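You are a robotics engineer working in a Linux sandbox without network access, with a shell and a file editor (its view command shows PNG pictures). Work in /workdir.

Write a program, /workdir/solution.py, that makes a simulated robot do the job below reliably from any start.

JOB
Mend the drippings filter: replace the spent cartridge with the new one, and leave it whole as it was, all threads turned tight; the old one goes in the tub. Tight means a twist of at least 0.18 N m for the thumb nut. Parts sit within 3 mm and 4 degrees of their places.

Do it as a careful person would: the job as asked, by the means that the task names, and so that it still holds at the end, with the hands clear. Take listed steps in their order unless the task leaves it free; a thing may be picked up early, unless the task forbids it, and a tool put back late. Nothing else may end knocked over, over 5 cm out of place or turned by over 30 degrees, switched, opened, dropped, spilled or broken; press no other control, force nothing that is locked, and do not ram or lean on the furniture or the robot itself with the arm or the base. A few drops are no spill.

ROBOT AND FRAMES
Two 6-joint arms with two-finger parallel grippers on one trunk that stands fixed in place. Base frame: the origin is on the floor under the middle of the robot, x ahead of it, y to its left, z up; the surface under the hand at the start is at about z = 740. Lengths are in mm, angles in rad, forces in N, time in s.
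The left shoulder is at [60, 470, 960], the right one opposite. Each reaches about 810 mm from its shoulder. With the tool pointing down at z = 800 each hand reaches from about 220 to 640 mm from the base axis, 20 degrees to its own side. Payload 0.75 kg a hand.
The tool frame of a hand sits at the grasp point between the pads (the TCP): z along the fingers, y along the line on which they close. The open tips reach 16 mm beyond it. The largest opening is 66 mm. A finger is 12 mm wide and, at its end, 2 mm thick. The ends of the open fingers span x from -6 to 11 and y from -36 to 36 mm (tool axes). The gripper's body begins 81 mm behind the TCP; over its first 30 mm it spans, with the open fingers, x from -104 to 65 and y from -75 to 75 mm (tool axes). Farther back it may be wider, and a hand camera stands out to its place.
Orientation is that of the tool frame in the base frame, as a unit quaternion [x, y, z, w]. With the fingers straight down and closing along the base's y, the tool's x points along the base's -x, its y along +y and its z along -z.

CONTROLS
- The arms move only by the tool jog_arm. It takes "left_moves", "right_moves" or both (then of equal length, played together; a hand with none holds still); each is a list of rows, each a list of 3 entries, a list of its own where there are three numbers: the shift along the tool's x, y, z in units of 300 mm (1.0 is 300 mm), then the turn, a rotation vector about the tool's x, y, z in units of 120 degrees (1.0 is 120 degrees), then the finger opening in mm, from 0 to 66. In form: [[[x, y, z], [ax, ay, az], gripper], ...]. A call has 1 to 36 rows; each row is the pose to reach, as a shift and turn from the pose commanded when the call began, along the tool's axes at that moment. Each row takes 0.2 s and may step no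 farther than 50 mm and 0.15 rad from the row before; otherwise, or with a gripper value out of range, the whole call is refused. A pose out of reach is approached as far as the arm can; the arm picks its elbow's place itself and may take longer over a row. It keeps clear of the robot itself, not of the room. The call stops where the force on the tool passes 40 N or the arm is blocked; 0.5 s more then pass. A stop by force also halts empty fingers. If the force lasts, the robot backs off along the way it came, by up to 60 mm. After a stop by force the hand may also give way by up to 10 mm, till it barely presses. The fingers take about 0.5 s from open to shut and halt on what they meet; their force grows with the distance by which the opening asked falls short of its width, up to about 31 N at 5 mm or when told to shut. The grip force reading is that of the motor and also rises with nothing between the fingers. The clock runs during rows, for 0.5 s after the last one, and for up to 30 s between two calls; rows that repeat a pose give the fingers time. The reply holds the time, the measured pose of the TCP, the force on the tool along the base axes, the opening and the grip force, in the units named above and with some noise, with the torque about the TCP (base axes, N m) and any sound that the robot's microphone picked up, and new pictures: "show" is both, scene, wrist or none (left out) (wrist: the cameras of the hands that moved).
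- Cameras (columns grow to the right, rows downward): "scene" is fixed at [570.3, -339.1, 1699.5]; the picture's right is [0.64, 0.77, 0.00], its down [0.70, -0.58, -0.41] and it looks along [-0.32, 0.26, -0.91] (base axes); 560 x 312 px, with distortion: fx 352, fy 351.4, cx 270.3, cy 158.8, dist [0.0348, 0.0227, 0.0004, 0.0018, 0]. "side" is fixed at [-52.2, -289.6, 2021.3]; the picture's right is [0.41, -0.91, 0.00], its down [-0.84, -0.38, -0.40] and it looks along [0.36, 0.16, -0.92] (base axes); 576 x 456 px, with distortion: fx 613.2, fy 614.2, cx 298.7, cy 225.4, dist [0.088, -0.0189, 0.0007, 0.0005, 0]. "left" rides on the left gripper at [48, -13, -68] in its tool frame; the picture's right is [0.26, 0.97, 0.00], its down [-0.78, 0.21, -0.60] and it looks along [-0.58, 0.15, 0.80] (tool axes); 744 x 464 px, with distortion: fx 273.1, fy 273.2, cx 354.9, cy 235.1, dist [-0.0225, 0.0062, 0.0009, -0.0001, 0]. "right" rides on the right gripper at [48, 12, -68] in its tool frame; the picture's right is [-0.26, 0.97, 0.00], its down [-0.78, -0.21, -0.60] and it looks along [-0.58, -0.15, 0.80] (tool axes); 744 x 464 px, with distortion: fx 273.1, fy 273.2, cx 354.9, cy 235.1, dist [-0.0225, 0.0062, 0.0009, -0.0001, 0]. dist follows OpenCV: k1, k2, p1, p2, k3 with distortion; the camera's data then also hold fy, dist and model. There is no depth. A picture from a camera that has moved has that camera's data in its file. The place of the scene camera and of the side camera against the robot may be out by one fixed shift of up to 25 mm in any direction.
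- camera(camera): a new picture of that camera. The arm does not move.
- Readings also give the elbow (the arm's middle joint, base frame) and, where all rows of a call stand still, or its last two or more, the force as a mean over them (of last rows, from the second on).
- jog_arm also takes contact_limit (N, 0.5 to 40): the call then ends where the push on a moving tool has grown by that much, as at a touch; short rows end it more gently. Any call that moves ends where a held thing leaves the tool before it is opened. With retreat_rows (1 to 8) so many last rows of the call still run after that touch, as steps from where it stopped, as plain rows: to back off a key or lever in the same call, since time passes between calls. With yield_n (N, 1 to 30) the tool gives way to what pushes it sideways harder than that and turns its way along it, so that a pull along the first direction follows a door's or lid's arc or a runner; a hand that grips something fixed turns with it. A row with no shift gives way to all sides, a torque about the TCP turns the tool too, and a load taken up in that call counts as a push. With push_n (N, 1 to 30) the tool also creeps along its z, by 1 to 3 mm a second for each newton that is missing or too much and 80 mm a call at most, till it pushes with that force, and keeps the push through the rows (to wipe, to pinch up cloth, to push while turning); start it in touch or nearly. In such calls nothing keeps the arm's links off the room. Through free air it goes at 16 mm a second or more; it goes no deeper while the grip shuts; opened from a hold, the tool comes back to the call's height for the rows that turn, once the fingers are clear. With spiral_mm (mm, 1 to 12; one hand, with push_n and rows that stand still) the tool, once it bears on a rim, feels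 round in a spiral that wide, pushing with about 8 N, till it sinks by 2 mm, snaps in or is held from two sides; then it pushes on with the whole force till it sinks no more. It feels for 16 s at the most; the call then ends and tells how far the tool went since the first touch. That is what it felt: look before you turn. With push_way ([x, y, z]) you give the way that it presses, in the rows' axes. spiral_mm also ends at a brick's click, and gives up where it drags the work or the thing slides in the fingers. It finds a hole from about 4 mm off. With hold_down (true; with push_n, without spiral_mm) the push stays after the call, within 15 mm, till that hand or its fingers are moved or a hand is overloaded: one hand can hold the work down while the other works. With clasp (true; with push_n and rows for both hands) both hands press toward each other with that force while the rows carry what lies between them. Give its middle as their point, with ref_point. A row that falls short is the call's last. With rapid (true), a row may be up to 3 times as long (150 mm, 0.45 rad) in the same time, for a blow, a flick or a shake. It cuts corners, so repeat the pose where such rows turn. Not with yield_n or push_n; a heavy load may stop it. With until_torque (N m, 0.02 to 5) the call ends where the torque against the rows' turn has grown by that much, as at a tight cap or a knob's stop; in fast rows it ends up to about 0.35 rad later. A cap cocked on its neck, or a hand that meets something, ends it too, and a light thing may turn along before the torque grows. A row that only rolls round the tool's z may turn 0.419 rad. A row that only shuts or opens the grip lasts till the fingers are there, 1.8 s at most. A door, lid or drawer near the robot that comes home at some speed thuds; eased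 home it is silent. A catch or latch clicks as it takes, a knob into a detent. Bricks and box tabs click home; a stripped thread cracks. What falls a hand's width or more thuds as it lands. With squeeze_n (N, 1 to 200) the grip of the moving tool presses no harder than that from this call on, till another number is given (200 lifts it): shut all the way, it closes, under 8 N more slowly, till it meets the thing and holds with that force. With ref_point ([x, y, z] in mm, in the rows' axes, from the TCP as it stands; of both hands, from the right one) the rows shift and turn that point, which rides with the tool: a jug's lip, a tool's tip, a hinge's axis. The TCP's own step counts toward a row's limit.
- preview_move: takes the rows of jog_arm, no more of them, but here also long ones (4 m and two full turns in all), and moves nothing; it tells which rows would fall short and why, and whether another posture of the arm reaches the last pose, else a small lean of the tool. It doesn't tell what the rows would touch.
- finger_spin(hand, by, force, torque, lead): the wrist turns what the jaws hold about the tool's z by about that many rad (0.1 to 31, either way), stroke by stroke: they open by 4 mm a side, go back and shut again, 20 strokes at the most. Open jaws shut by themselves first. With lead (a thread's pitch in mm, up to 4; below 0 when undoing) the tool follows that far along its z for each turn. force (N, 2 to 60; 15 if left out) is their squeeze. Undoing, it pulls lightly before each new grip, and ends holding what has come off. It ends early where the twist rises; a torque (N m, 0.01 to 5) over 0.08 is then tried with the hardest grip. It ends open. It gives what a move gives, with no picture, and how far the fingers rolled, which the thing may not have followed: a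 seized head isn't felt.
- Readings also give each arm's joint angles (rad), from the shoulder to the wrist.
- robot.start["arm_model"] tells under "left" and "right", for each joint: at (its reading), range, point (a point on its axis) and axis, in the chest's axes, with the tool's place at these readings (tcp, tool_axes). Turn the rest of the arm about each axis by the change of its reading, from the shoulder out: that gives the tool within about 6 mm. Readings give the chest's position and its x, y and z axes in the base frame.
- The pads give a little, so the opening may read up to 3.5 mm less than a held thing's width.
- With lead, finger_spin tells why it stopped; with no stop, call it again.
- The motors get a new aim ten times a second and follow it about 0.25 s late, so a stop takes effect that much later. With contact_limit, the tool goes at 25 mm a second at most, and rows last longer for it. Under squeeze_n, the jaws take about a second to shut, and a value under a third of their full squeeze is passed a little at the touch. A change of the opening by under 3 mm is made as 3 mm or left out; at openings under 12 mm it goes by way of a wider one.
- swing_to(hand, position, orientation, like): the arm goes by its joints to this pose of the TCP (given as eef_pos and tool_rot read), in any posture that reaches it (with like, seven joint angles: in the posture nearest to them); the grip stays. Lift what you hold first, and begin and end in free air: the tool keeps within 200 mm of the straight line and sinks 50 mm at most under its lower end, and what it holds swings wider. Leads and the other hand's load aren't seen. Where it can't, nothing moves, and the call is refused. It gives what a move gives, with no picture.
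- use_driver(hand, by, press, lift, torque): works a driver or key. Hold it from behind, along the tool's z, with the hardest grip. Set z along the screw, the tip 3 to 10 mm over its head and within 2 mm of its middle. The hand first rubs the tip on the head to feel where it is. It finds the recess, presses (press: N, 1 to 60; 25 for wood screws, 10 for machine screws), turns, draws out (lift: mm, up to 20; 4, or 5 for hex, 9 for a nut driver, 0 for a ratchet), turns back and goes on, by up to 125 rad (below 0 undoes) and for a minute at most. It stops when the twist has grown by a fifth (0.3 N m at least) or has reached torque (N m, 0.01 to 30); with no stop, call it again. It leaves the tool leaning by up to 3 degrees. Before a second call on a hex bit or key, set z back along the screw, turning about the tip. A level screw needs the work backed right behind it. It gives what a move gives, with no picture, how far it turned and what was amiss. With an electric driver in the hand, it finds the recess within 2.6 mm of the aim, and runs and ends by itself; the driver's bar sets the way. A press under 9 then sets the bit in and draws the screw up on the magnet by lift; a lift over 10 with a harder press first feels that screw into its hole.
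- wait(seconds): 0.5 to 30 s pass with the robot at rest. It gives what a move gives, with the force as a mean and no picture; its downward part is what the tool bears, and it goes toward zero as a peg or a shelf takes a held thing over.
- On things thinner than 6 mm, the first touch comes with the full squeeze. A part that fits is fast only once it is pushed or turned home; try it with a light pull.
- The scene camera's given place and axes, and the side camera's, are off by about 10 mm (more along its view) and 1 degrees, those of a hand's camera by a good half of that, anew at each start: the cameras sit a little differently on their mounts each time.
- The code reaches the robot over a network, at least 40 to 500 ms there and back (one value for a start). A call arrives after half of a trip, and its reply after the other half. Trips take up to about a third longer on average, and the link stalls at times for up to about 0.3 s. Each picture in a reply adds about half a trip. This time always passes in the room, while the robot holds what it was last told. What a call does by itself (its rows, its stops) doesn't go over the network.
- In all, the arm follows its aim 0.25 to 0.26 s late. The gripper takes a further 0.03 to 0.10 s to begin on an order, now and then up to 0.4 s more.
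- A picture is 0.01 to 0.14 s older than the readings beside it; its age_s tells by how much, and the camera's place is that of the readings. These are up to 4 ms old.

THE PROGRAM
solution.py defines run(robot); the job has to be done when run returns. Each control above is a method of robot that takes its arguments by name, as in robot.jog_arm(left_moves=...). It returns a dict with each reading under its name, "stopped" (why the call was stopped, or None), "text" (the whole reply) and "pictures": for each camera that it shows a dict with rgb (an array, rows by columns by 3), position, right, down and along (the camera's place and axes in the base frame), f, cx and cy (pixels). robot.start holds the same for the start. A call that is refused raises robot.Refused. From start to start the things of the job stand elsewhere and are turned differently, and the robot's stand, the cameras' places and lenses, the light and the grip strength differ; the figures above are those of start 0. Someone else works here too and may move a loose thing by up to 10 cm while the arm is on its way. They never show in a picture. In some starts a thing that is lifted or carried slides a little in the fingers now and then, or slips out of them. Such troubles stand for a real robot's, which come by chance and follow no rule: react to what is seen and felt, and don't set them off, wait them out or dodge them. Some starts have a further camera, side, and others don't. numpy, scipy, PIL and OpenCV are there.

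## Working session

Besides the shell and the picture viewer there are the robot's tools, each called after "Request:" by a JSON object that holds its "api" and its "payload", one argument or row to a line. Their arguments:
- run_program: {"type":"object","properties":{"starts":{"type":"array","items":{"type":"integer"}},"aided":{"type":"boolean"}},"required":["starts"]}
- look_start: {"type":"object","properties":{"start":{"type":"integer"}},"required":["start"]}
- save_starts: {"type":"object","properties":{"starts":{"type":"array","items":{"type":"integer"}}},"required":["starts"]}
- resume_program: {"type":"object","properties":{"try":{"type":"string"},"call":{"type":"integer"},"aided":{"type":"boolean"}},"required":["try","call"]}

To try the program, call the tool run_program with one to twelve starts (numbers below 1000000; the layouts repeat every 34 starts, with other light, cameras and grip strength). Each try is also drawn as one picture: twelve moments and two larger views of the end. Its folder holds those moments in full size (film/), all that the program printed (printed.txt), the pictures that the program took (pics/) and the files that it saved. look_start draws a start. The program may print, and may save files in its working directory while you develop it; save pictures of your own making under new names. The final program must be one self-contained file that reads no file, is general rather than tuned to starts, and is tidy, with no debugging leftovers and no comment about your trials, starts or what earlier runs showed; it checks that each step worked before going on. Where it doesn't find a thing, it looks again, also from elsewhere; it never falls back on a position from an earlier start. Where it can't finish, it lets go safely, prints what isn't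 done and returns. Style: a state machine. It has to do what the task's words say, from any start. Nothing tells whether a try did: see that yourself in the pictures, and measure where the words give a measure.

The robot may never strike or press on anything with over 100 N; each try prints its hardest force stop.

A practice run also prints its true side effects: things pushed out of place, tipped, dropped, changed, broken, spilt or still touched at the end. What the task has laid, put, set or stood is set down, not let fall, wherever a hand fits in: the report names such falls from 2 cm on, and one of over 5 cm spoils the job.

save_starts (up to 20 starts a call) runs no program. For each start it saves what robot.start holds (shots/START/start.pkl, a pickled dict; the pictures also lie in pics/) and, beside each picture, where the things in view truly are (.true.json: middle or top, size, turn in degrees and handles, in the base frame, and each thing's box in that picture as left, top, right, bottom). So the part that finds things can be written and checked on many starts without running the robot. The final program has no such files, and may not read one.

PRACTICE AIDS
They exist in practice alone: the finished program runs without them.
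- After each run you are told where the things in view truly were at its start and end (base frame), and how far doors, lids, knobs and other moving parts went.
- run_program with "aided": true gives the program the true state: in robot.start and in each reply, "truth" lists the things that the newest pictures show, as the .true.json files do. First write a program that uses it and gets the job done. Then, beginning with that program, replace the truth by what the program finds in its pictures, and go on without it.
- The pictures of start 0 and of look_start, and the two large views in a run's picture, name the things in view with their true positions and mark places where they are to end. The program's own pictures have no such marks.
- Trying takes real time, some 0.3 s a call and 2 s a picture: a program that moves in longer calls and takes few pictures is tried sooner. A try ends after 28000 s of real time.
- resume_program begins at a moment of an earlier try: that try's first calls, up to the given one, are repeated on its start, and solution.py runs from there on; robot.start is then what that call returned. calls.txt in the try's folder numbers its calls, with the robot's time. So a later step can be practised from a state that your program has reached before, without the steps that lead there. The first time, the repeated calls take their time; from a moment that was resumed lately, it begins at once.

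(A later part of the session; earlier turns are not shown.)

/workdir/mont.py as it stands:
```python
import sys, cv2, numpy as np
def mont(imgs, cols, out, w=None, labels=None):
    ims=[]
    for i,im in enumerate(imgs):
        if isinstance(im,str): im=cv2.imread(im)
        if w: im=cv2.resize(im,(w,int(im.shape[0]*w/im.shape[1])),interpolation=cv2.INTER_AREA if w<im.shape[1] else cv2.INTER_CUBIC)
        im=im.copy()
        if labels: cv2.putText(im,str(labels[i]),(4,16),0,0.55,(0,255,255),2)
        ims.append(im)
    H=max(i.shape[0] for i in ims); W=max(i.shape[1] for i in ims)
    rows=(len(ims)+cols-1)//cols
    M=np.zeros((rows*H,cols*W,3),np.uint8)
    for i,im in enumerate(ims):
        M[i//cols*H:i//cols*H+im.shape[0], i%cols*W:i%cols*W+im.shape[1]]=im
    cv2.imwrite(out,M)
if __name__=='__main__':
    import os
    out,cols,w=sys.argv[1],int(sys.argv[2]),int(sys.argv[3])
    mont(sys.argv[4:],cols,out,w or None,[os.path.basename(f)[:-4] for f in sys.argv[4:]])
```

Request:
{"api": "run_program", "payload": {
  "starts": [137,138,139,140,141,142,143,144,145,146,147,148]
}}

```text
start 137: the program ran to its end; ended at 745 s after 333 calls; force stops 0; side effects: none; picture: runs/053_start137/film.png
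truly, at the start (base frame, mm): drippings crock middle [489.0, 89.0, 816.0], turned -152.0 degrees; new cartridge middle [317.0, -32.0, 757.0], turned -129.0 degrees; hopper sleeve middle [489.0, 89.0, 875.0], turned -152.0 degrees; strainer basket middle [489.0, 89.0, 918.0], turned -152.0 degrees; filter lid middle [489.0, 89.0, 945.0], turned -152.0 degrees; scrap top [467.0, -313.0, 744.0], turned -110.0 degrees; tub middle [467.0, -313.0, 760.0], turned -110.0 degrees
truly, at the end (base frame, mm): drippings crock middle [488.0, 89.0, 816.0], turned -152.0 degrees; red seal disc middle [489.0, 88.0, 831.0], turned -152.0 degrees; new cartridge middle [317.0, -32.0, 757.0], turned -129.0 degrees; clamp disc middle [489.0, 88.0, 874.0], turned -152.0 degrees; hopper sleeve middle [393.0, 239.0, 795.0], turned 154.0 degrees; strainer basket middle [652.0, 449.0, 754.0], turned -112.0 degrees; filter lid middle [541.0, 317.0, 759.0], turned -129.0 degrees; thumb nut middle [584.0, 25.0, 754.0], turned 51.0 degrees; spent cartridge middle [489.0, 88.0, 851.0], turned -152.0 degrees; scrap top [467.0, -313.0, 744.0], turned -110.0 degrees; tub middle [467.0, -313.0, 760.0], turned -110.0 degrees
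truly, parts that move: green box right back ear turns from 90 (shut) to 0 (open) degrees: 0 at the start, 0 to 0 on the way, 0 at the end
Given up, as the thumb nut wasn't found. Not done: the spent cartridge isn't in the tub; the new cartridge isn't on the filter; the thumb nut isn't on the filter; the hopper sleeve isn't on the filter; the strainer basket isn't on the filter; the filter lid isn't on the filter; the thumb nut isn't tight.

start 138: the program ran to its end; ended at 765 s after 498 calls; force stops 0; side effects: none; picture: runs/053_start138/film.png
truly, at the start (base frame, mm): drippings crock middle [357.0, 52.0, 816.0], turned -141.0 degrees; new cartridge middle [338.0, -135.0, 757.0], turned -139.0 degrees; hopper sleeve middle [357.0, 52.0, 875.0], turned -141.0 degrees; strainer basket middle [357.0, 52.0, 918.0], turned -141.0 degrees; filter lid middle [357.0, 52.0, 945.0], turned -141.0 degrees; scrap top [383.0, -277.0, 744.0], turned -102.0 degrees; tub middle [383.0, -277.0, 760.0], turned -102.0 degrees; drippings filter leaflet middle [603.0, -66.0, 873.0], turned -87.0 degrees
truly, at the end (base frame, mm): drippings crock middle [356.0, 52.0, 816.0], turned -141.0 degrees; new cartridge middle [356.0, 52.0, 851.0], turned -175.0 degrees; hopper sleeve middle [356.0, 51.0, 875.0], turned -143.0 degrees; strainer basket middle [356.0, 51.0, 918.0], turned -139.0 degrees; filter lid middle [357.0, 51.0, 945.0], turned -141.0 degrees; spent cartridge middle [377.0, -278.0, 761.0], turned 129.0 degrees; scrap top [386.0, -276.0, 744.0], turned -102.0 degrees; kit label middle [347.0, 600.0, 815.0], turned -90.0 degrees; tub middle [386.0, -276.0, 760.0], turned -102.0 degrees; label feeder middle [373.0, 600.0, 777.0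], turned -90.0 degrees
truly, parts that move: green box right lid wing turns from 90 (shut) to 0 (open) degrees: 0 at the start, 0 to 0 on the way, 0 at the end; green box right inner wall turns from 90 (shut) to 0 (open) degrees: 0 at the start, 0 to 0 on the way, 0 at the end; green box right front ear turns from 90 (shut) to 0 (open) degrees: -0 at the start, -0 to -0 on the way, -0 at the end
The new cartridge is in, the filter is whole and tight, and the spent one is in the tub.

start 139: the program ran to its end; ended at 832 s after 487 calls; force stops 0; side effects: none; picture: runs/053_start139/film.png
truly, at the start (base frame, mm): drippings crock middle [412.0, 47.0, 816.0], turned -82.0 degrees; new cartridge middle [379.0, -171.0, 757.0], turned -40.0 degrees; hopper sleeve middle [412.0, 47.0, 875.0], turned -82.0 degrees; strainer basket middle [412.0, 47.0, 918.0], turned -82.0 degrees; filter lid middle [412.0, 47.0, 945.0], turned -82.0 degrees; scrap top [358.0, -333.0, 744.0], turned -125.0 degrees; tub middle [358.0, -333.0, 760.0], turned -125.0 degrees
truly, at the end (base frame, mm): drippings crock middle [412.0, 48.0, 816.0], turned -82.0 degrees; new cartridge middle [413.0, 49.0, 851.0], turned 52.0 degrees; hopper sleeve middle [413.0, 49.0, 875.0], turned -85.0 degrees; strainer basket middle [413.0, 48.0, 918.0], turned -84.0 degrees; filter lid middle [412.0, 48.0, 945.0], turned -83.0 degrees; spent cartridge middle [347.0, -327.0, 761.0], turned -32.0 degrees; scrap top [359.0, -331.0, 744.0], turned -125.0 degrees; tub middle [359.0, -331.0, 760.0], turned -125.0 degrees
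The new cartridge is in, the filter is whole and tight, and the spent one is in the tub.

start 140: the program ran to its end; ended at 834 s after 475 calls; force stops 0; side effects: none; picture: runs/053_start140/film.png
truly, at the start (base frame, mm): drippings crock middle [300.0, -41.0, 816.0], turned -119.0 degrees; new cartridge middle [480.0, 60.0, 757.0], turned 137.0 degrees; hopper sleeve middle [300.0, -41.0, 875.0], turned -119.0 degrees; strainer basket middle [300.0, -41.0, 918.0], turned -119.0 degrees; filter lid middle [300.0, -41.0, 945.0], turned -119.0 degrees; scrap top [353.0, -284.0, 744.0], turned -82.0 degrees; tub middle [353.0, -284.0, 760.0], turned -82.0 degrees
truly, at the end (base frame, mm): drippings crock middle [299.0, -42.0, 816.0], turned -119.0 degrees; red seal disc middle [300.0, -43.0, 831.0], turned -119.0 degrees; new cartridge middle [300.0, -43.0, 851.0], turned 116.0 degrees; clamp disc middle [300.0, -43.0, 874.0], turned -119.0 degrees; hopper sleeve middle [299.0, -43.0, 875.0], turned -118.0 degrees; strainer basket middle [300.0, -43.0, 918.0], turned -119.0 degrees; filter lid middle [301.0, -43.0, 945.0], turned -119.0 degrees; thumb nut middle [299.0, -42.0, 887.0], turned -67.0 degrees; spent cartridge middle [351.0, -283.0, 761.0], turned -147.0 degrees; scrap top [354.0, -284.0, 744.0], turned -82.0 degrees; tub middle [354.0, -284.0, 760.0], turned -82.0 degrees
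The new cartridge is in, the filter is whole and tight, and the spent one is in the tub.

start 141: the program ran to its end; ended at 991 s after 518 calls; force stops 0; side effects: none; picture: runs/053_start141/film.png
truly, at the start (base frame, mm): drippings crock middle [305.0, -70.0, 816.0], turned -81.0 degrees; new cartridge middle [498.0, 73.0, 757.0], turned 81.0 degrees; hopper sleeve middle [305.0, -70.0, 875.0], turned -81.0 degrees; strainer basket middle [305.0, -70.0, 918.0], turned -81.0 degrees; filter lid middle [305.0, -70.0, 945.0], turned -81.0 degrees; scrap top [398.0, -280.0, 744.0], turned -114.0 degrees; tub middle [398.0, -280.0, 760.0], turned -114.0 degrees
truly, at the end (base frame, mm): drippings crock middle [305.0, -72.0, 816.0], turned -83.0 degrees; red seal disc middle [305.0, -73.0, 831.0], turned -83.0 degrees; new cartridge middle [305.0, -73.0, 851.0], turned 54.0 degrees; clamp disc middle [305.0, -72.0, 874.0], turned -83.0 degrees; hopper sleeve middle [305.0, -72.0, 875.0], turned -83.0 degrees; strainer basket middle [305.0, -72.0, 918.0], turned -82.0 degrees; filter lid middle [305.0, -71.0, 945.0], turned -81.0 degrees; thumb nut middle [305.0, -72.0, 887.0], turned -66.0 degrees; spent cartridge middle [400.0, -280.0, 761.0], turned -110.0 degrees; scrap top [400.0, -279.0, 744.0], turned -114.0 degrees; tub middle [400.0, -279.0, 760.0], turned -114.0 degrees; kit label middle [347.0, 650.0, 815.0], turned -90.0 degrees; label feeder middle [373.0, 650.0, 777.0], turned -90.0 degrees
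The new cartridge is in, the filter is whole and tight, and the spent one is in the tub.

start 142: the program ran to its end; ended at 847 s after 559 calls; force stops 0; side effects: none; picture: runs/053_start142/film.png
truly, at the start (base frame, mm): drippings crock middle [431.0, 64.0, 816.0], turned -51.0 degrees; new cartridge middle [378.0, -136.0, 757.0], turned 132.0 degrees; hopper sleeve middle [431.0, 64.0, 875.0], turned -51.0 degrees; strainer basket middle [431.0, 64.0, 918.0], turned -51.0 degrees; filter lid middle [431.0, 64.0, 945.0], turned -51.0 degrees; scrap top [525.0, -317.0, 744.0], turned -99.0 degrees; kit label middle [447.0, 650.0, 815.0], turned -90.0 degrees; label feeder middle [473.0, 650.0, 777.0], turned -90.0 degrees; green box right inner wall middle [404.0, 808.0, 741.0], turned to 0.0 degrees (shut 90.0, open 0.0); green box right wall top middle [404.0, 843.0, 741.0], turned to 0.0 degrees (shut 90.0, open 0.0); green box right front ear middle [306.0, 885.0, 741.0], turned to -0.0 degrees (shut 90.0, open 0.0); green box right outer wall middle [404.0, 879.0, 741.0], turned to 0.0 degrees (shut 90.0, open 0.0); green box right back ear middle [501.0, 885.0, 741.0], turned to 0.0 degrees (shut 90.0, open 0.0); tub middle [525.0, -317.0, 760.0], turned -99.0 degrees; green box front wall middle [305.0, 1020.0, 741.0], turned to 0.0 degrees (shut 90.0, open 0.0)
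truly, at the end (base frame, mm): drippings crock middle [430.0, 65.0, 816.0], turned -51.0 degrees; new cartridge middle [431.0, 65.0, 851.0], turned 80.0 degrees; hopper sleeve middle [430.0, 65.0, 875.0], turned -58.0 degrees; strainer basket middle [430.0, 64.0, 918.0], turned -50.0 degrees; filter lid middle [429.0, 64.0, 945.0], turned -65.0 degrees; spent cartridge middle [519.0, -321.0, 761.0], turned -147.0 degrees; scrap top [526.0, -317.0, 744.0], turned -99.0 degrees; kit label middle [447.0, 650.0, 815.0], turned -90.0 degrees
truly, parts that move: green box right inner wall turns from 90 (shut) to 0 (open) degrees: 0 at the start, 0 to 0 on the way, 0 at the end; green box right wall top turns from 90 (shut) to 0 (open) degrees: 0 at the start, 0 to 0 on the way, 0 at the end; green box right front ear turns from 90 (shut) to 0 (open) degrees: -0 at the start, -0 to -0 on the way, -0 at the end; green box right outer wall turns from 90 (shut) to 0 (open) degrees: 0 at the start, 0 to 0 on the way, 0 at the end; green box right back ear turns from 90 (shut) to 0 (open) degrees: 0 at the start, 0 to 0 on the way, 0 at the end; green box front wall turns from 90 (shut) to 0 (open) degrees: 0 at the start, 0 to 0 on the way, 0 at the end
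The new cartridge is in, the filter is whole and tight, and the spent one is in the tub.

start 143: the program ran to its end; ended at 860 s after 520 calls; force stops 0; side effects: none; picture: runs/053_start143/film.png
truly, at the start (base frame, mm): drippings crock middle [385.0, 102.0, 816.0], turned -77.0 degrees; new cartridge middle [499.0, -94.0, 757.0], turned -65.0 degrees; hopper sleeve middle [385.0, 102.0, 875.0], turned -77.0 degrees; strainer basket middle [385.0, 102.0, 918.0], turned -77.0 degrees; filter lid middle [385.0, 102.0, 945.0], turned -77.0 degrees; scrap top [340.0, -158.0, 744.0], turned 133.0 degrees; kit label middle [347.0, 650.0, 815.0], turned -90.0 degrees; label feeder middle [373.0, 650.0, 777.0], turned -90.0 degrees; green box right inner wall middle [304.0, 808.0, 741.0], turned to 0.0 degrees (shut 90.0, open 0.0); green box right wall top middle [304.0, 843.0, 741.0], turned to 0.0 degrees (shut 90.0, open 0.0); tub middle [340.0, -158.0, 760.0], turned 133.0 degrees; green box right outer wall middle [304.0, 879.0, 741.0], turned to 0.0 degrees (shut 90.0, open 0.0); green box right front ear middle [206.0, 885.0, 741.0], turned to -0.0 degrees (shut 90.0, open 0.0); green box right back ear middle [401.0, 885.0, 741.0], turned to 0.0 degrees (shut 90.0, open 0.0); green box right lid wing middle [501.0, 899.0, 741.0], turned to 0.0 degrees (shut 90.0, open 0.0); green box middle [304.0, 1020.0, 741.0], turned -90.0 degrees
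truly, at the end (base frame, mm): drippings crock middle [384.0, 102.0, 816.0], turned -77.0 degrees; new cartridge middle [385.0, 103.0, 851.0], turned -105.0 degrees; hopper sleeve middle [383.0, 103.0, 875.0], turned -81.0 degrees; strainer basket middle [383.0, 102.0, 918.0], turned -79.0 degrees; filter lid middle [383.0, 102.0, 945.0], turned -77.0 degrees; spent cartridge middle [326.0, -166.0, 761.0], turned -10.0 degrees; scrap top [334.0, -164.0, 744.0], turned 131.0 degrees; kit label middle [347.0, 650.0, 815.0], turned -90.0 degrees; tub middle [334.0, -164.0, 760.0], turned 131.0 degrees; label feeder middle [373.0, 650.0, 777.0], turned -90.0 degrees
truly, parts that move: green box right inner wall turns from 90 (shut) to 0 (open) degrees: 0 at the start, 0 to 0 on the way, 0 at the end; green box right wall top turns from 90 (shut) to 0 (open) degrees: 0 at the start, 0 to 0 on the way, 0 at the end; green box right outer wall turns from 90 (shut) to 0 (open) degrees: 0 at the start, 0 to 0 on the way, 0 at the end; green box right front ear turns from 90 (shut) to 0 (open) degrees: -0 at the start, -0 to -0 on the way, -0 at the end; green box right back ear turns from 90 (shut) to 0 (open) degrees: 0 at the start, 0 to 0 on the way, 0 at the end; green box right lid wing turns from 90 (shut) to 0 (open) degrees: 0 at the start, 0 to 0 on the way, 0 at the end
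The new cartridge is in, the filter is whole and tight, and the spent one is in the tub.

start 144: the program ran to its end; ended at 893 s after 498 calls; force stops 0; side effects: none; picture: runs/053_start144/film.png
truly, at the start (base frame, mm): drippings crock middle [360.0, -16.0, 816.0], turned -89.0 degrees; new cartridge middle [485.0, 146.0, 757.0], turned -167.0 degrees; hopper sleeve middle [360.0, -16.0, 875.0], turned -89.0 degrees; strainer basket middle [360.0, -16.0, 918.0], turned -89.0 degrees; filter lid middle [360.0, -16.0, 945.0], turned -89.0 degrees; scrap top [403.0, -223.0, 744.0], turned -19.0 degrees; tub middle [403.0, -223.0, 760.0], turned -19.0 degrees
truly, at the end (base frame, mm): drippings crock middle [360.0, -17.0, 816.0], turned -90.0 degrees; new cartridge middle [360.0, -17.0, 851.0], turned -159.0 degrees; hopper sleeve middle [360.0, -16.0, 875.0], turned -89.0 degrees; strainer basket middle [361.0, -16.0, 918.0], turned -90.0 degrees; filter lid middle [362.0, -15.0, 945.0], turned -90.0 degrees; spent cartridge middle [401.0, -222.0, 761.0], turned -66.0 degrees; scrap top [405.0, -221.0, 744.0], turned -19.0 degrees; tub middle [405.0, -221.0, 760.0], turned -19.0 degrees
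The new cartridge is in, the filter is whole and tight, and the spent one is in the tub.

start 145: the program ran to its end; ended at 826 s after 519 calls; force stops 0; side effects: none; picture: runs/053_start145/film.png
truly, at the start (base frame, mm): drippings crock middle [444.0, 151.0, 816.0], turned -44.0 degrees; new cartridge middle [473.0, -40.0, 757.0], turned -134.0 degrees; hopper sleeve middle [444.0, 151.0, 875.0], turned -44.0 degrees; strainer basket middle [444.0, 151.0, 918.0], turned -44.0 degrees; filter lid middle [444.0, 151.0, 945.0], turned -44.0 degrees; scrap top [517.0, -208.0, 744.0], turned -5.0 degrees; tub middle [517.0, -208.0, 760.0], turned -5.0 degrees
truly, at the end (base frame, mm): drippings crock middle [443.0, 152.0, 816.0], turned -45.0 degrees; new cartridge middle [443.0, 151.0, 851.0], turned -68.0 degrees; hopper sleeve middle [442.0, 152.0, 875.0], turned -49.0 degrees; strainer basket middle [443.0, 152.0, 918.0], turned -45.0 degrees; filter lid middle [443.0, 152.0, 945.0], turned -44.0 degrees; spent cartridge middle [512.0, -217.0, 761.0], turned -96.0 degrees; scrap top [518.0, -207.0, 744.0], turned -5.0 degrees; kit label middle [397.0, 650.0, 815.0], turned -90.0 degrees; label feeder middle [423.0, 650.0, 777.0], turned -90.0 degrees
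truly, parts that move: green box right inner wall turns from 90 (shut) to 0 (open) degrees: 0 at the start, 0 to 0 on the way, 0 at the end
The new cartridge is in, the filter is whole and tight, and the spent one is in the tub.

start 146: the program ran to its end; ended at 870 s after 514 calls; force stops 0; side effects: none; picture: runs/053_start146/film.png
truly, at the start (base frame, mm): drippings crock middle [419.0, 157.0, 816.0], turned -45.0 degrees; new cartridge middle [425.0, -111.0, 757.0], turned 65.0 degrees; hopper sleeve middle [419.0, 157.0, 875.0], turned -45.0 degrees; strainer basket middle [419.0, 157.0, 918.0], turned -45.0 degrees; filter lid middle [419.0, 157.0, 945.0], turned -45.0 degrees; scrap top [351.0, -293.0, 744.0], turned -88.0 degrees; tub middle [351.0, -293.0, 760.0], turned -88.0 degrees
truly, at the end (base frame, mm): drippings crock middle [418.0, 157.0, 816.0], turned -45.0 degrees; new cartridge middle [419.0, 157.0, 851.0], turned 62.0 degrees; hopper sleeve middle [419.0, 158.0, 875.0], turned -48.0 degrees; strainer basket middle [419.0, 157.0, 918.0], turned -45.0 degrees; filter lid middle [418.0, 157.0, 945.0], turned -45.0 degrees; spent cartridge middle [349.0, -295.0, 761.0], turned 7.0 degrees; scrap top [352.0, -293.0, 744.0], turned -88.0 degrees; tub middle [352.0, -293.0, 760.0], turned -88.0 degrees; kit label middle [397.0, 650.0, 815.0], turned -90.0 degrees; label feeder middle [423.0, 650.0, 777.0], turned -90.0 degrees
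truly, parts that move: green box right inner wall turns from 90 (shut) to 0 (open) degrees: 0 at the start, 0 to 0 on the way, 0 at the end; green box right outer wall turns from 90 (shut) to 0 (open) degrees: 0 at the start, 0 to 0 on the way, 0 at the end
The new cartridge is in, the filter is whole and tight, and the spent one is in the tub.

start 147: the program ran to its end; ended at 865 s after 481 calls; force stops 0; side effects: none; picture: runs/053_start147/film.png
truly, at the start (base frame, mm): drippings crock middle [348.0, 30.0, 816.0], turned -90.0 degrees; new cartridge middle [544.0, -6.0, 757.0], turned 154.0 degrees; hopper sleeve middle [348.0, 30.0, 875.0], turned -90.0 degrees; strainer basket middle [348.0, 30.0, 918.0], turned -90.0 degrees; filter lid middle [348.0, 30.0, 945.0], turned -90.0 degrees; scrap top [358.0, -203.0, 744.0], turned -77.0 degrees; tub middle [358.0, -203.0, 760.0], turned -77.0 degrees
truly, at the end (base frame, mm): drippings crock middle [347.0, 31.0, 816.0], turned -91.0 degrees; new cartridge middle [347.0, 31.0, 851.0], turned -176.0 degrees; hopper sleeve middle [348.0, 31.0, 875.0], turned -89.0 degrees; strainer basket middle [348.0, 31.0, 918.0], turned -90.0 degrees; filter lid middle [348.0, 30.0, 945.0], turned -91.0 degrees; spent cartridge middle [357.0, -203.0, 761.0], turned -168.0 degrees; scrap top [360.0, -201.0, 744.0], turned -77.0 degrees; tub middle [360.0, -201.0, 760.0], turned -77.0 degrees; kit label middle [397.0, 650.0, 815.0], turned -90.0 degrees
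The new cartridge is in, the filter is whole and tight, and the spent one is in the tub.

start 148: the program ran to its end; ended at 996 s after 506 calls; force stops 0; side effects: none; picture: runs/053_start148/film.png
truly, at the start (base frame, mm): drippings crock middle [398.0, 119.0, 816.0], turned -155.0 degrees; new cartridge middle [421.0, -105.0, 757.0], turned 80.0 degrees; hopper sleeve middle [398.0, 119.0, 875.0], turned -155.0 degrees; strainer basket middle [398.0, 119.0, 918.0], turned -155.0 degrees; filter lid middle [398.0, 119.0, 945.0], turned -155.0 degrees; scrap top [280.0, -168.0, 744.0], turned -103.0 degrees; tub middle [280.0, -168.0, 760.0], turned -103.0 degrees
truly, at the end (base frame, mm): drippings crock middle [398.0, 120.0, 816.0], turned -155.0 degrees; new cartridge middle [399.0, 119.0, 851.0], turned -172.0 degrees; hopper sleeve middle [398.0, 120.0, 875.0], turned -158.0 degrees; strainer basket middle [399.0, 119.0, 918.0], turned -155.0 degrees; filter lid middle [399.0, 120.0, 945.0], turned -154.0 degrees; spent cartridge middle [284.0, -173.0, 761.0], turned -148.0 degrees; scrap top [280.0, -169.0, 744.0], turned -103.0 degrees; kit label middle [347.0, 650.0, 815.0], turned -90.0 degrees; tub middle [280.0, -169.0, 760.0], turned -103.0 degrees; label feeder middle [373.0, 650.0, 777.0], turned -90.0 degrees
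truly, parts that move: green box right inner wall turns from 90 (shut) to 0 (open) degrees: 0 at the start, 0 to 0 on the way, 0 at the end
The new cartridge is in, the filter is whole and tight, and the spent one is in the tub.
```

```bash
cd /workdir && ls runs | tail -15 && cat runs/053_start137/printed.txt && ls runs/053_start137 runs/053_start137/pics | head -80 && wc -l runs/053_start137/calls.txt
```

```text
052_start134
052_start135
052_start136
053_start137
053_start138
053_start139
053_start140
053_start141
053_start142
053_start143
053_start144
053_start145
053_start146
053_start147
053_start148
Given up, as the thumb nut wasn't found. Not done: the spent cartridge isn't in the tub; the new cartridge isn't on the filter; the thumb nut isn't on the filter; the hopper sleeve isn't on the filter; the strainer basket isn't on the filter; the filter lid isn't on the filter; the thumb nut isn't tight.
runs/053_start137:
calls.txt
film
film.png
pics
printed.txt
solution.py

runs/053_start137/pics:
000_left.json
000_left.png
000_right.json
000_right.png
000_scene.json
000_scene.png
000_side.json
000_side.png
006_left.json
006_left.png
009_left.json
009_left.png
011_left.json
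011_left.png
016_right.json
016_right.png
019_right.json
019_right.png
021_right.json
021_right.png
025_left.json
025_left.png
028_left.json
028_left.png
030_left.json
030_left.png
035_right.json
035_right.png
037_right.json
037_right.png
040_right.json
040_right.png
045_left.json
045_left.png
047_left.json
047_left.png
054_left.json
054_left.png
057_left.json
057_left.png
066_left.json
066_left.png
069_left.json
069_left.png
071_left.json
071_left.png
076_left.json
076_left.png
079_left.json
079_left.png
088_left.json
088_left.png
090_left.json
090_left.png
093_left.json
093_left.png
098_left.json
098_left.png
100_left.json
100_left.png
108_left.json
108_left.png
111_left.json
111_left.png
113_left.json
113_left.png
125_left.json
125_left.png
137_left.json
137_left.png
148_left.json
333 runs/053_start137/calls.txt
```

View /workdir/runs/053_start137/film.png

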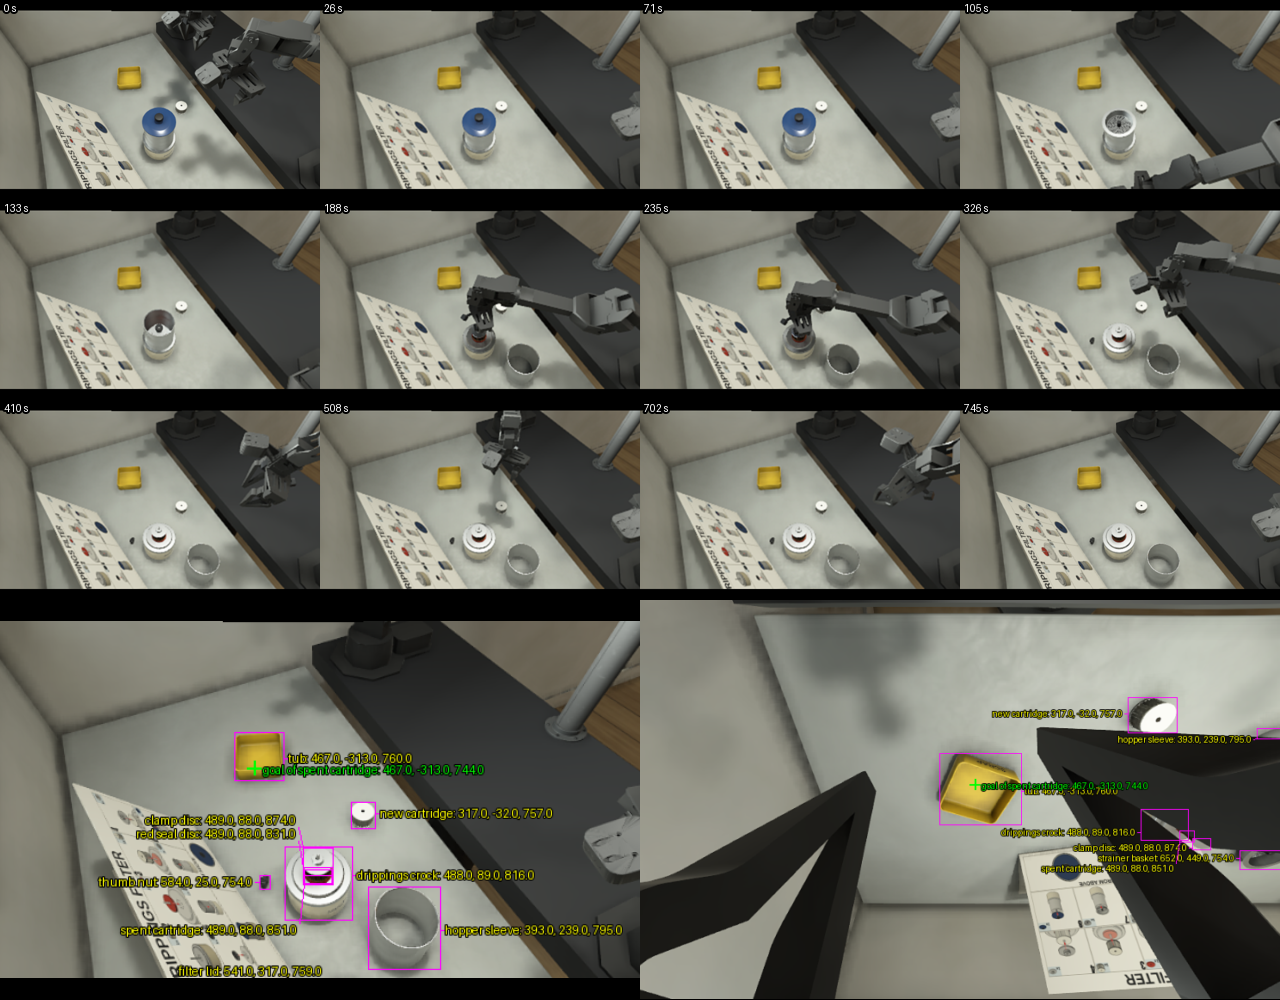

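```bash
cd /workdir && sed -n 105,333p runs/053_start137/calls.txt | cut -c1-170; ls runs/053_start137/pics | grep png | tr '\n' ' '
```

```text
105 205.1 s jog_arm
106 206.0 s jog_arm
107 207.3 s jog_arm
108 208.4 s jog_arm
109 210.3 s jog_arm
110 213.4 s jog_arm
111 214.3 s jog_arm
112 215.5 s jog_arm
113 216.8 s jog_arm
114 220.1 s jog_arm
115 221.0 s jog_arm
116 222.0 s jog_arm
117 222.9 s jog_arm
118 224.2 s jog_arm
119 225.3 s jog_arm
120 228.6 s jog_arm
121 229.5 s jog_arm
122 230.8 s jog_arm
123 232.1 s jog_arm
124 235.4 s jog_arm
125 236.4 s jog_arm
126 237.7 s jog_arm
127 238.8 s jog_arm
128 242.1 s jog_arm
129 243.0 s jog_arm
130 244.2 s jog_arm
131 245.5 s jog_arm
132 248.8 s jog_arm
133 249.8 s jog_arm
134 250.9 s jog_arm
135 252.2 s jog_arm
136 253.3 s jog_arm
137 256.6 s jog_arm
138 257.5 s jog_arm
139 258.8 s jog_arm
140 260.1 s jog_arm
141 263.5 s jog_arm
142 264.4 s jog_arm
143 265.7 s jog_arm
144 266.8 s jog_arm
145 270.2 s jog_arm
146 271.1 s jog_arm
147 272.4 s jog_arm
148 273.7 s jog_arm
149 277.0 s jog_arm
150 277.9 s jog_arm
151 279.2 s jog_arm
152 280.3 s jog_arm
153 283.6 s jog_arm
154 284.5 s jog_arm
155 285.8 s jog_arm
156 287.1 s jog_arm
157 290.4 s jog_arm
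158 291.3 s jog_arm
159 292.4 s jog_arm
160 293.8 s jog_arm
161 294.9 s jog_arm
162 298.1 s jog_arm
163 299.1 s jog_arm
164 300.5 s jog_arm
165 302.6 s jog_arm
166 305.9 s jog_arm
167 306.8 s jog_arm
168 308.6 s jog_arm
169 309.5 s jog_arm
170 310.8 s jog_arm
171 312.4 s jog_arm
172 319.0 s jog_arm
173 319.9 s jog_arm
174 322.2 s jog_arm
175 325.0 s jog_arm
176 325.9 s jog_arm
177 329.0 s jog_arm
178 329.9 s jog_arm
179 333.1 s jog_arm
180 334.0 s jog_arm
181 338.6 s jog_arm
182 339.5 s jog_arm
183 343.1 s jog_arm
184 344.0 s jog_arm
185 348.6 s jog_arm
186 349.5 s jog_arm
187 354.2 s jog_arm
188 359.3 s jog_arm
189 360.2 s jog_arm
190 364.1 s jog_arm
191 365.0 s jog_arm
192 368.6 s jog_arm
193 369.5 s jog_arm
194 375.8 s jog_arm
195 376.7 s jog_arm
196 380.6 s jog_arm
197 381.5 s jog_arm
198 386.3 s jog_arm
199 387.2 s jog_arm
200 392.2 s jog_arm
201 396.2 s jog_arm
202 397.1 s jog_arm
203 400.3 s jog_arm
204 401.2 s jog_arm
205 404.5 s jog_arm
206 405.4 s jog_arm
207 410.0 s jog_arm
208 410.9 s jog_arm
209 414.7 s jog_arm
210 415.7 s jog_arm
211 420.3 s jog_arm
212 421.2 s jog_arm
213 426.0 s jog_arm
214 431.0 s jog_arm
215 431.9 s jog_arm
216 435.9 s jog_arm
217 436.8 s jog_arm
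218 440.2 s jog_arm
219 441.1 s jog_arm
220 447.1 s jog_arm
221 448.1 s jog_arm
222 451.8 s jog_arm
223 452.7 s jog_arm
224 457.4 s jog_arm
225 458.3 s jog_arm
226 463.4 s jog_arm
227 467.5 s jog_arm
228 468.4 s jog_arm
229 471.5 s jog_arm
230 472.4 s jog_arm
231 475.8 s jog_arm
232 476.7 s jog_arm
233 481.4 s jog_arm
234 482.3 s jog_arm
235 486.1 s jog_arm
236 487.0 s jog_arm
237 491.8 s jog_arm
238 492.7 s jog_arm
239 497.5 s jog_arm
240 502.6 s jog_arm
241 503.5 s jog_arm
242 507.4 s jog_arm
243 508.4 s jog_arm
244 511.9 s jog_arm
245 512.8 s jog_arm
246 518.9 s jog_arm
247 519.8 s jog_arm
248 523.6 s jog_arm
249 524.5 s jog_arm
250 529.3 s jog_arm
251 530.3 s jog_arm
252 535.3 s jog_arm
253 539.4 s jog_arm
254 540.3 s jog_arm
255 543.4 s jog_arm
256 544.3 s jog_arm
257 547.7 s jog_arm
258 548.6 s jog_arm
259 553.1 s jog_arm
260 554.0 s jog_arm
261 557.8 s jog_arm
262 558.7 s jog_arm
263 563.6 s jog_arm
264 564.5 s jog_arm
265 569.4 s jog_arm
266 574.5 s jog_arm
267 575.4 s jog_arm
268 579.3 s jog_arm
269 580.2 s jog_arm
270 583.6 s jog_arm
271 584.5 s jog_arm
272 590.4 s jog_arm
273 591.3 s jog_arm
274 595.0 s jog_arm
275 595.9 s jog_arm
276 600.5 s jog_arm
277 601.5 s jog_arm
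278 606.3 s jog_arm
279 610.2 s jog_arm
280 611.1 s jog_arm
281 614.2 s jog_arm
282 615.1 s jog_arm
283 618.2 s jog_arm
284 619.1 s jog_arm
285 623.5 s jog_arm
286 624.4 s jog_arm
287 628.0 s jog_arm
288 628.9 s jog_arm
289 633.4 s jog_arm
290 634.3 s jog_arm
291 638.9 s jog_arm
292 644.0 s jog_arm
293 644.9 s jog_arm
294 648.7 s jog_arm
295 649.6 s jog_arm
296 653.0 s jog_arm
297 653.9 s jog_arm
298 659.7 s jog_arm
299 660.6 s jog_arm
300 664.2 s jog_arm
301 665.1 s jog_arm
302 669.6 s jog_arm
303 670.5 s jog_arm
304 675.2 s jog_arm
305 679.2 s jog_arm
306 680.1 s jog_arm
307 683.2 s jog_arm
308 684.1 s jog_arm
309 687.2 s jog_arm
310 688.1 s jog_arm
311 692.3 s jog_arm
312 693.2 s jog_arm
313 696.5 s jog_arm
314 697.4 s jog_arm
315 701.7 s jog_arm
316 702.6 s jog_arm
317 707.1 s jog_arm
318 712.1 s jog_arm
319 713.0 s jog_arm
320 716.7 s jog_arm
321 717.6 s jog_arm
322 720.5 s jog_arm
323 721.4 s jog_arm
324 726.7 s jog_arm
325 727.6 s jog_arm
326 730.7 s jog_arm
327 731.6 s jog_arm
328 735.7 s jog_arm
329 736.6 s jog_arm
330 738.4 s jog_arm
331 739.6 s jog_arm
332 741.2 s jog_arm
333 744.5 s jog_arm
000_left.png 000_right.png 000_scene.png 000_side.png 006_left.png 009_left.png 011_left.png 016_right.png 019_right.png 021_right.png 025_left.png 028_left.png 030_left.png 035_right.png 037_right.png 040_right.png 045_left.png 047_left.png 054_left.png 057_left.png 066_left.png 069_left.png 071_left.png 076_left.png 079_left.png 088_left.png 090_left.png 093_left.png 098_left.png 100_left.png 108_left.png 111_left.png 113_left.png 125_left.png 137_left.png 148_left.png 157_left.png 167_left.png 176_left.png 185_left.png 195_left.png 206_left.png 209_left.png 212_left.png 214_left.png 216_left.png 219_left.png 221_left.png 224_right.png 227_right.png 229_right.png 231_right.png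 233_right.png 236_right.png 239_left.png 241_left.png 243_left.png 246_left.png 248_left.png 250_left.png 253_right.png 256_right.png 258_right.png 260_right.png 262_right.png 265_right.png 268_left.png 270_left.png 272_left.png 274_left.png 277_left.png 279_left.png 282_right.png 284_right.png 287_right.png 289_right.png 291_right.png 293_right.png 297_left.png 299_left.png 301_left.png 303_left.png 305_left.png 308_left.png 311_right.png 313_right.png 315_right.png 317_right.png 320_right.png 322_right.png 325_left.png 327_left.png 329_left.png 331_left.png 334_left.png 336_left.png 339_right.png 341_right.png 343_right.png 345_right.png 348_right.png 350_right.png 353_left.png 355_left.png 357_left.png 359_left.png 361_left.png 364_left.png 367_right.png 369_right.png 371_right.png 373_right.png 375_right.png 377_right.png 
```

```bash
cd /workdir && cat pic.py | head -40; python3 - <<'E'
from PIL import Image, ImageDraw
import glob
fs=['137_left','148_left','157_left','167_left','176_left','185_left','195_left','206_left','209_left']
W=Image.new('RGB',(3*558,3*348))
for i,f in enumerate(fs):
    im=Image.open(f'runs/053_start137/pics/{f}.png').convert('RGB').resize((558,348))
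    ImageDraw.Draw(im).text((5,5),f,fill=(255,255,0))
    W.paste(im,((i%3)*558,(i//3)*348))
W.save('tmp/m.png')
E
```

```text
import sys,glob,re,os
from mont import mont
def pics(run):
    fs=sorted(f for f in glob.glob(f'runs/{run}/pics/*.png') if not os.path.basename(f).startswith('000'))
    calls=[int(l.split()[0]) for l in open(f'runs/{run}/log.txt') if re.match(r'\d+ ',l) and 'show=wrist' in l]
    return dict(zip(calls,fs[-len(calls):]))
if __name__=='__main__':
    P=pics(sys.argv[1]); cs=[int(c) for c in sys.argv[2:]]
    mont([P[c] for c in cs],2,'tmp/m.png',None,cs)
```

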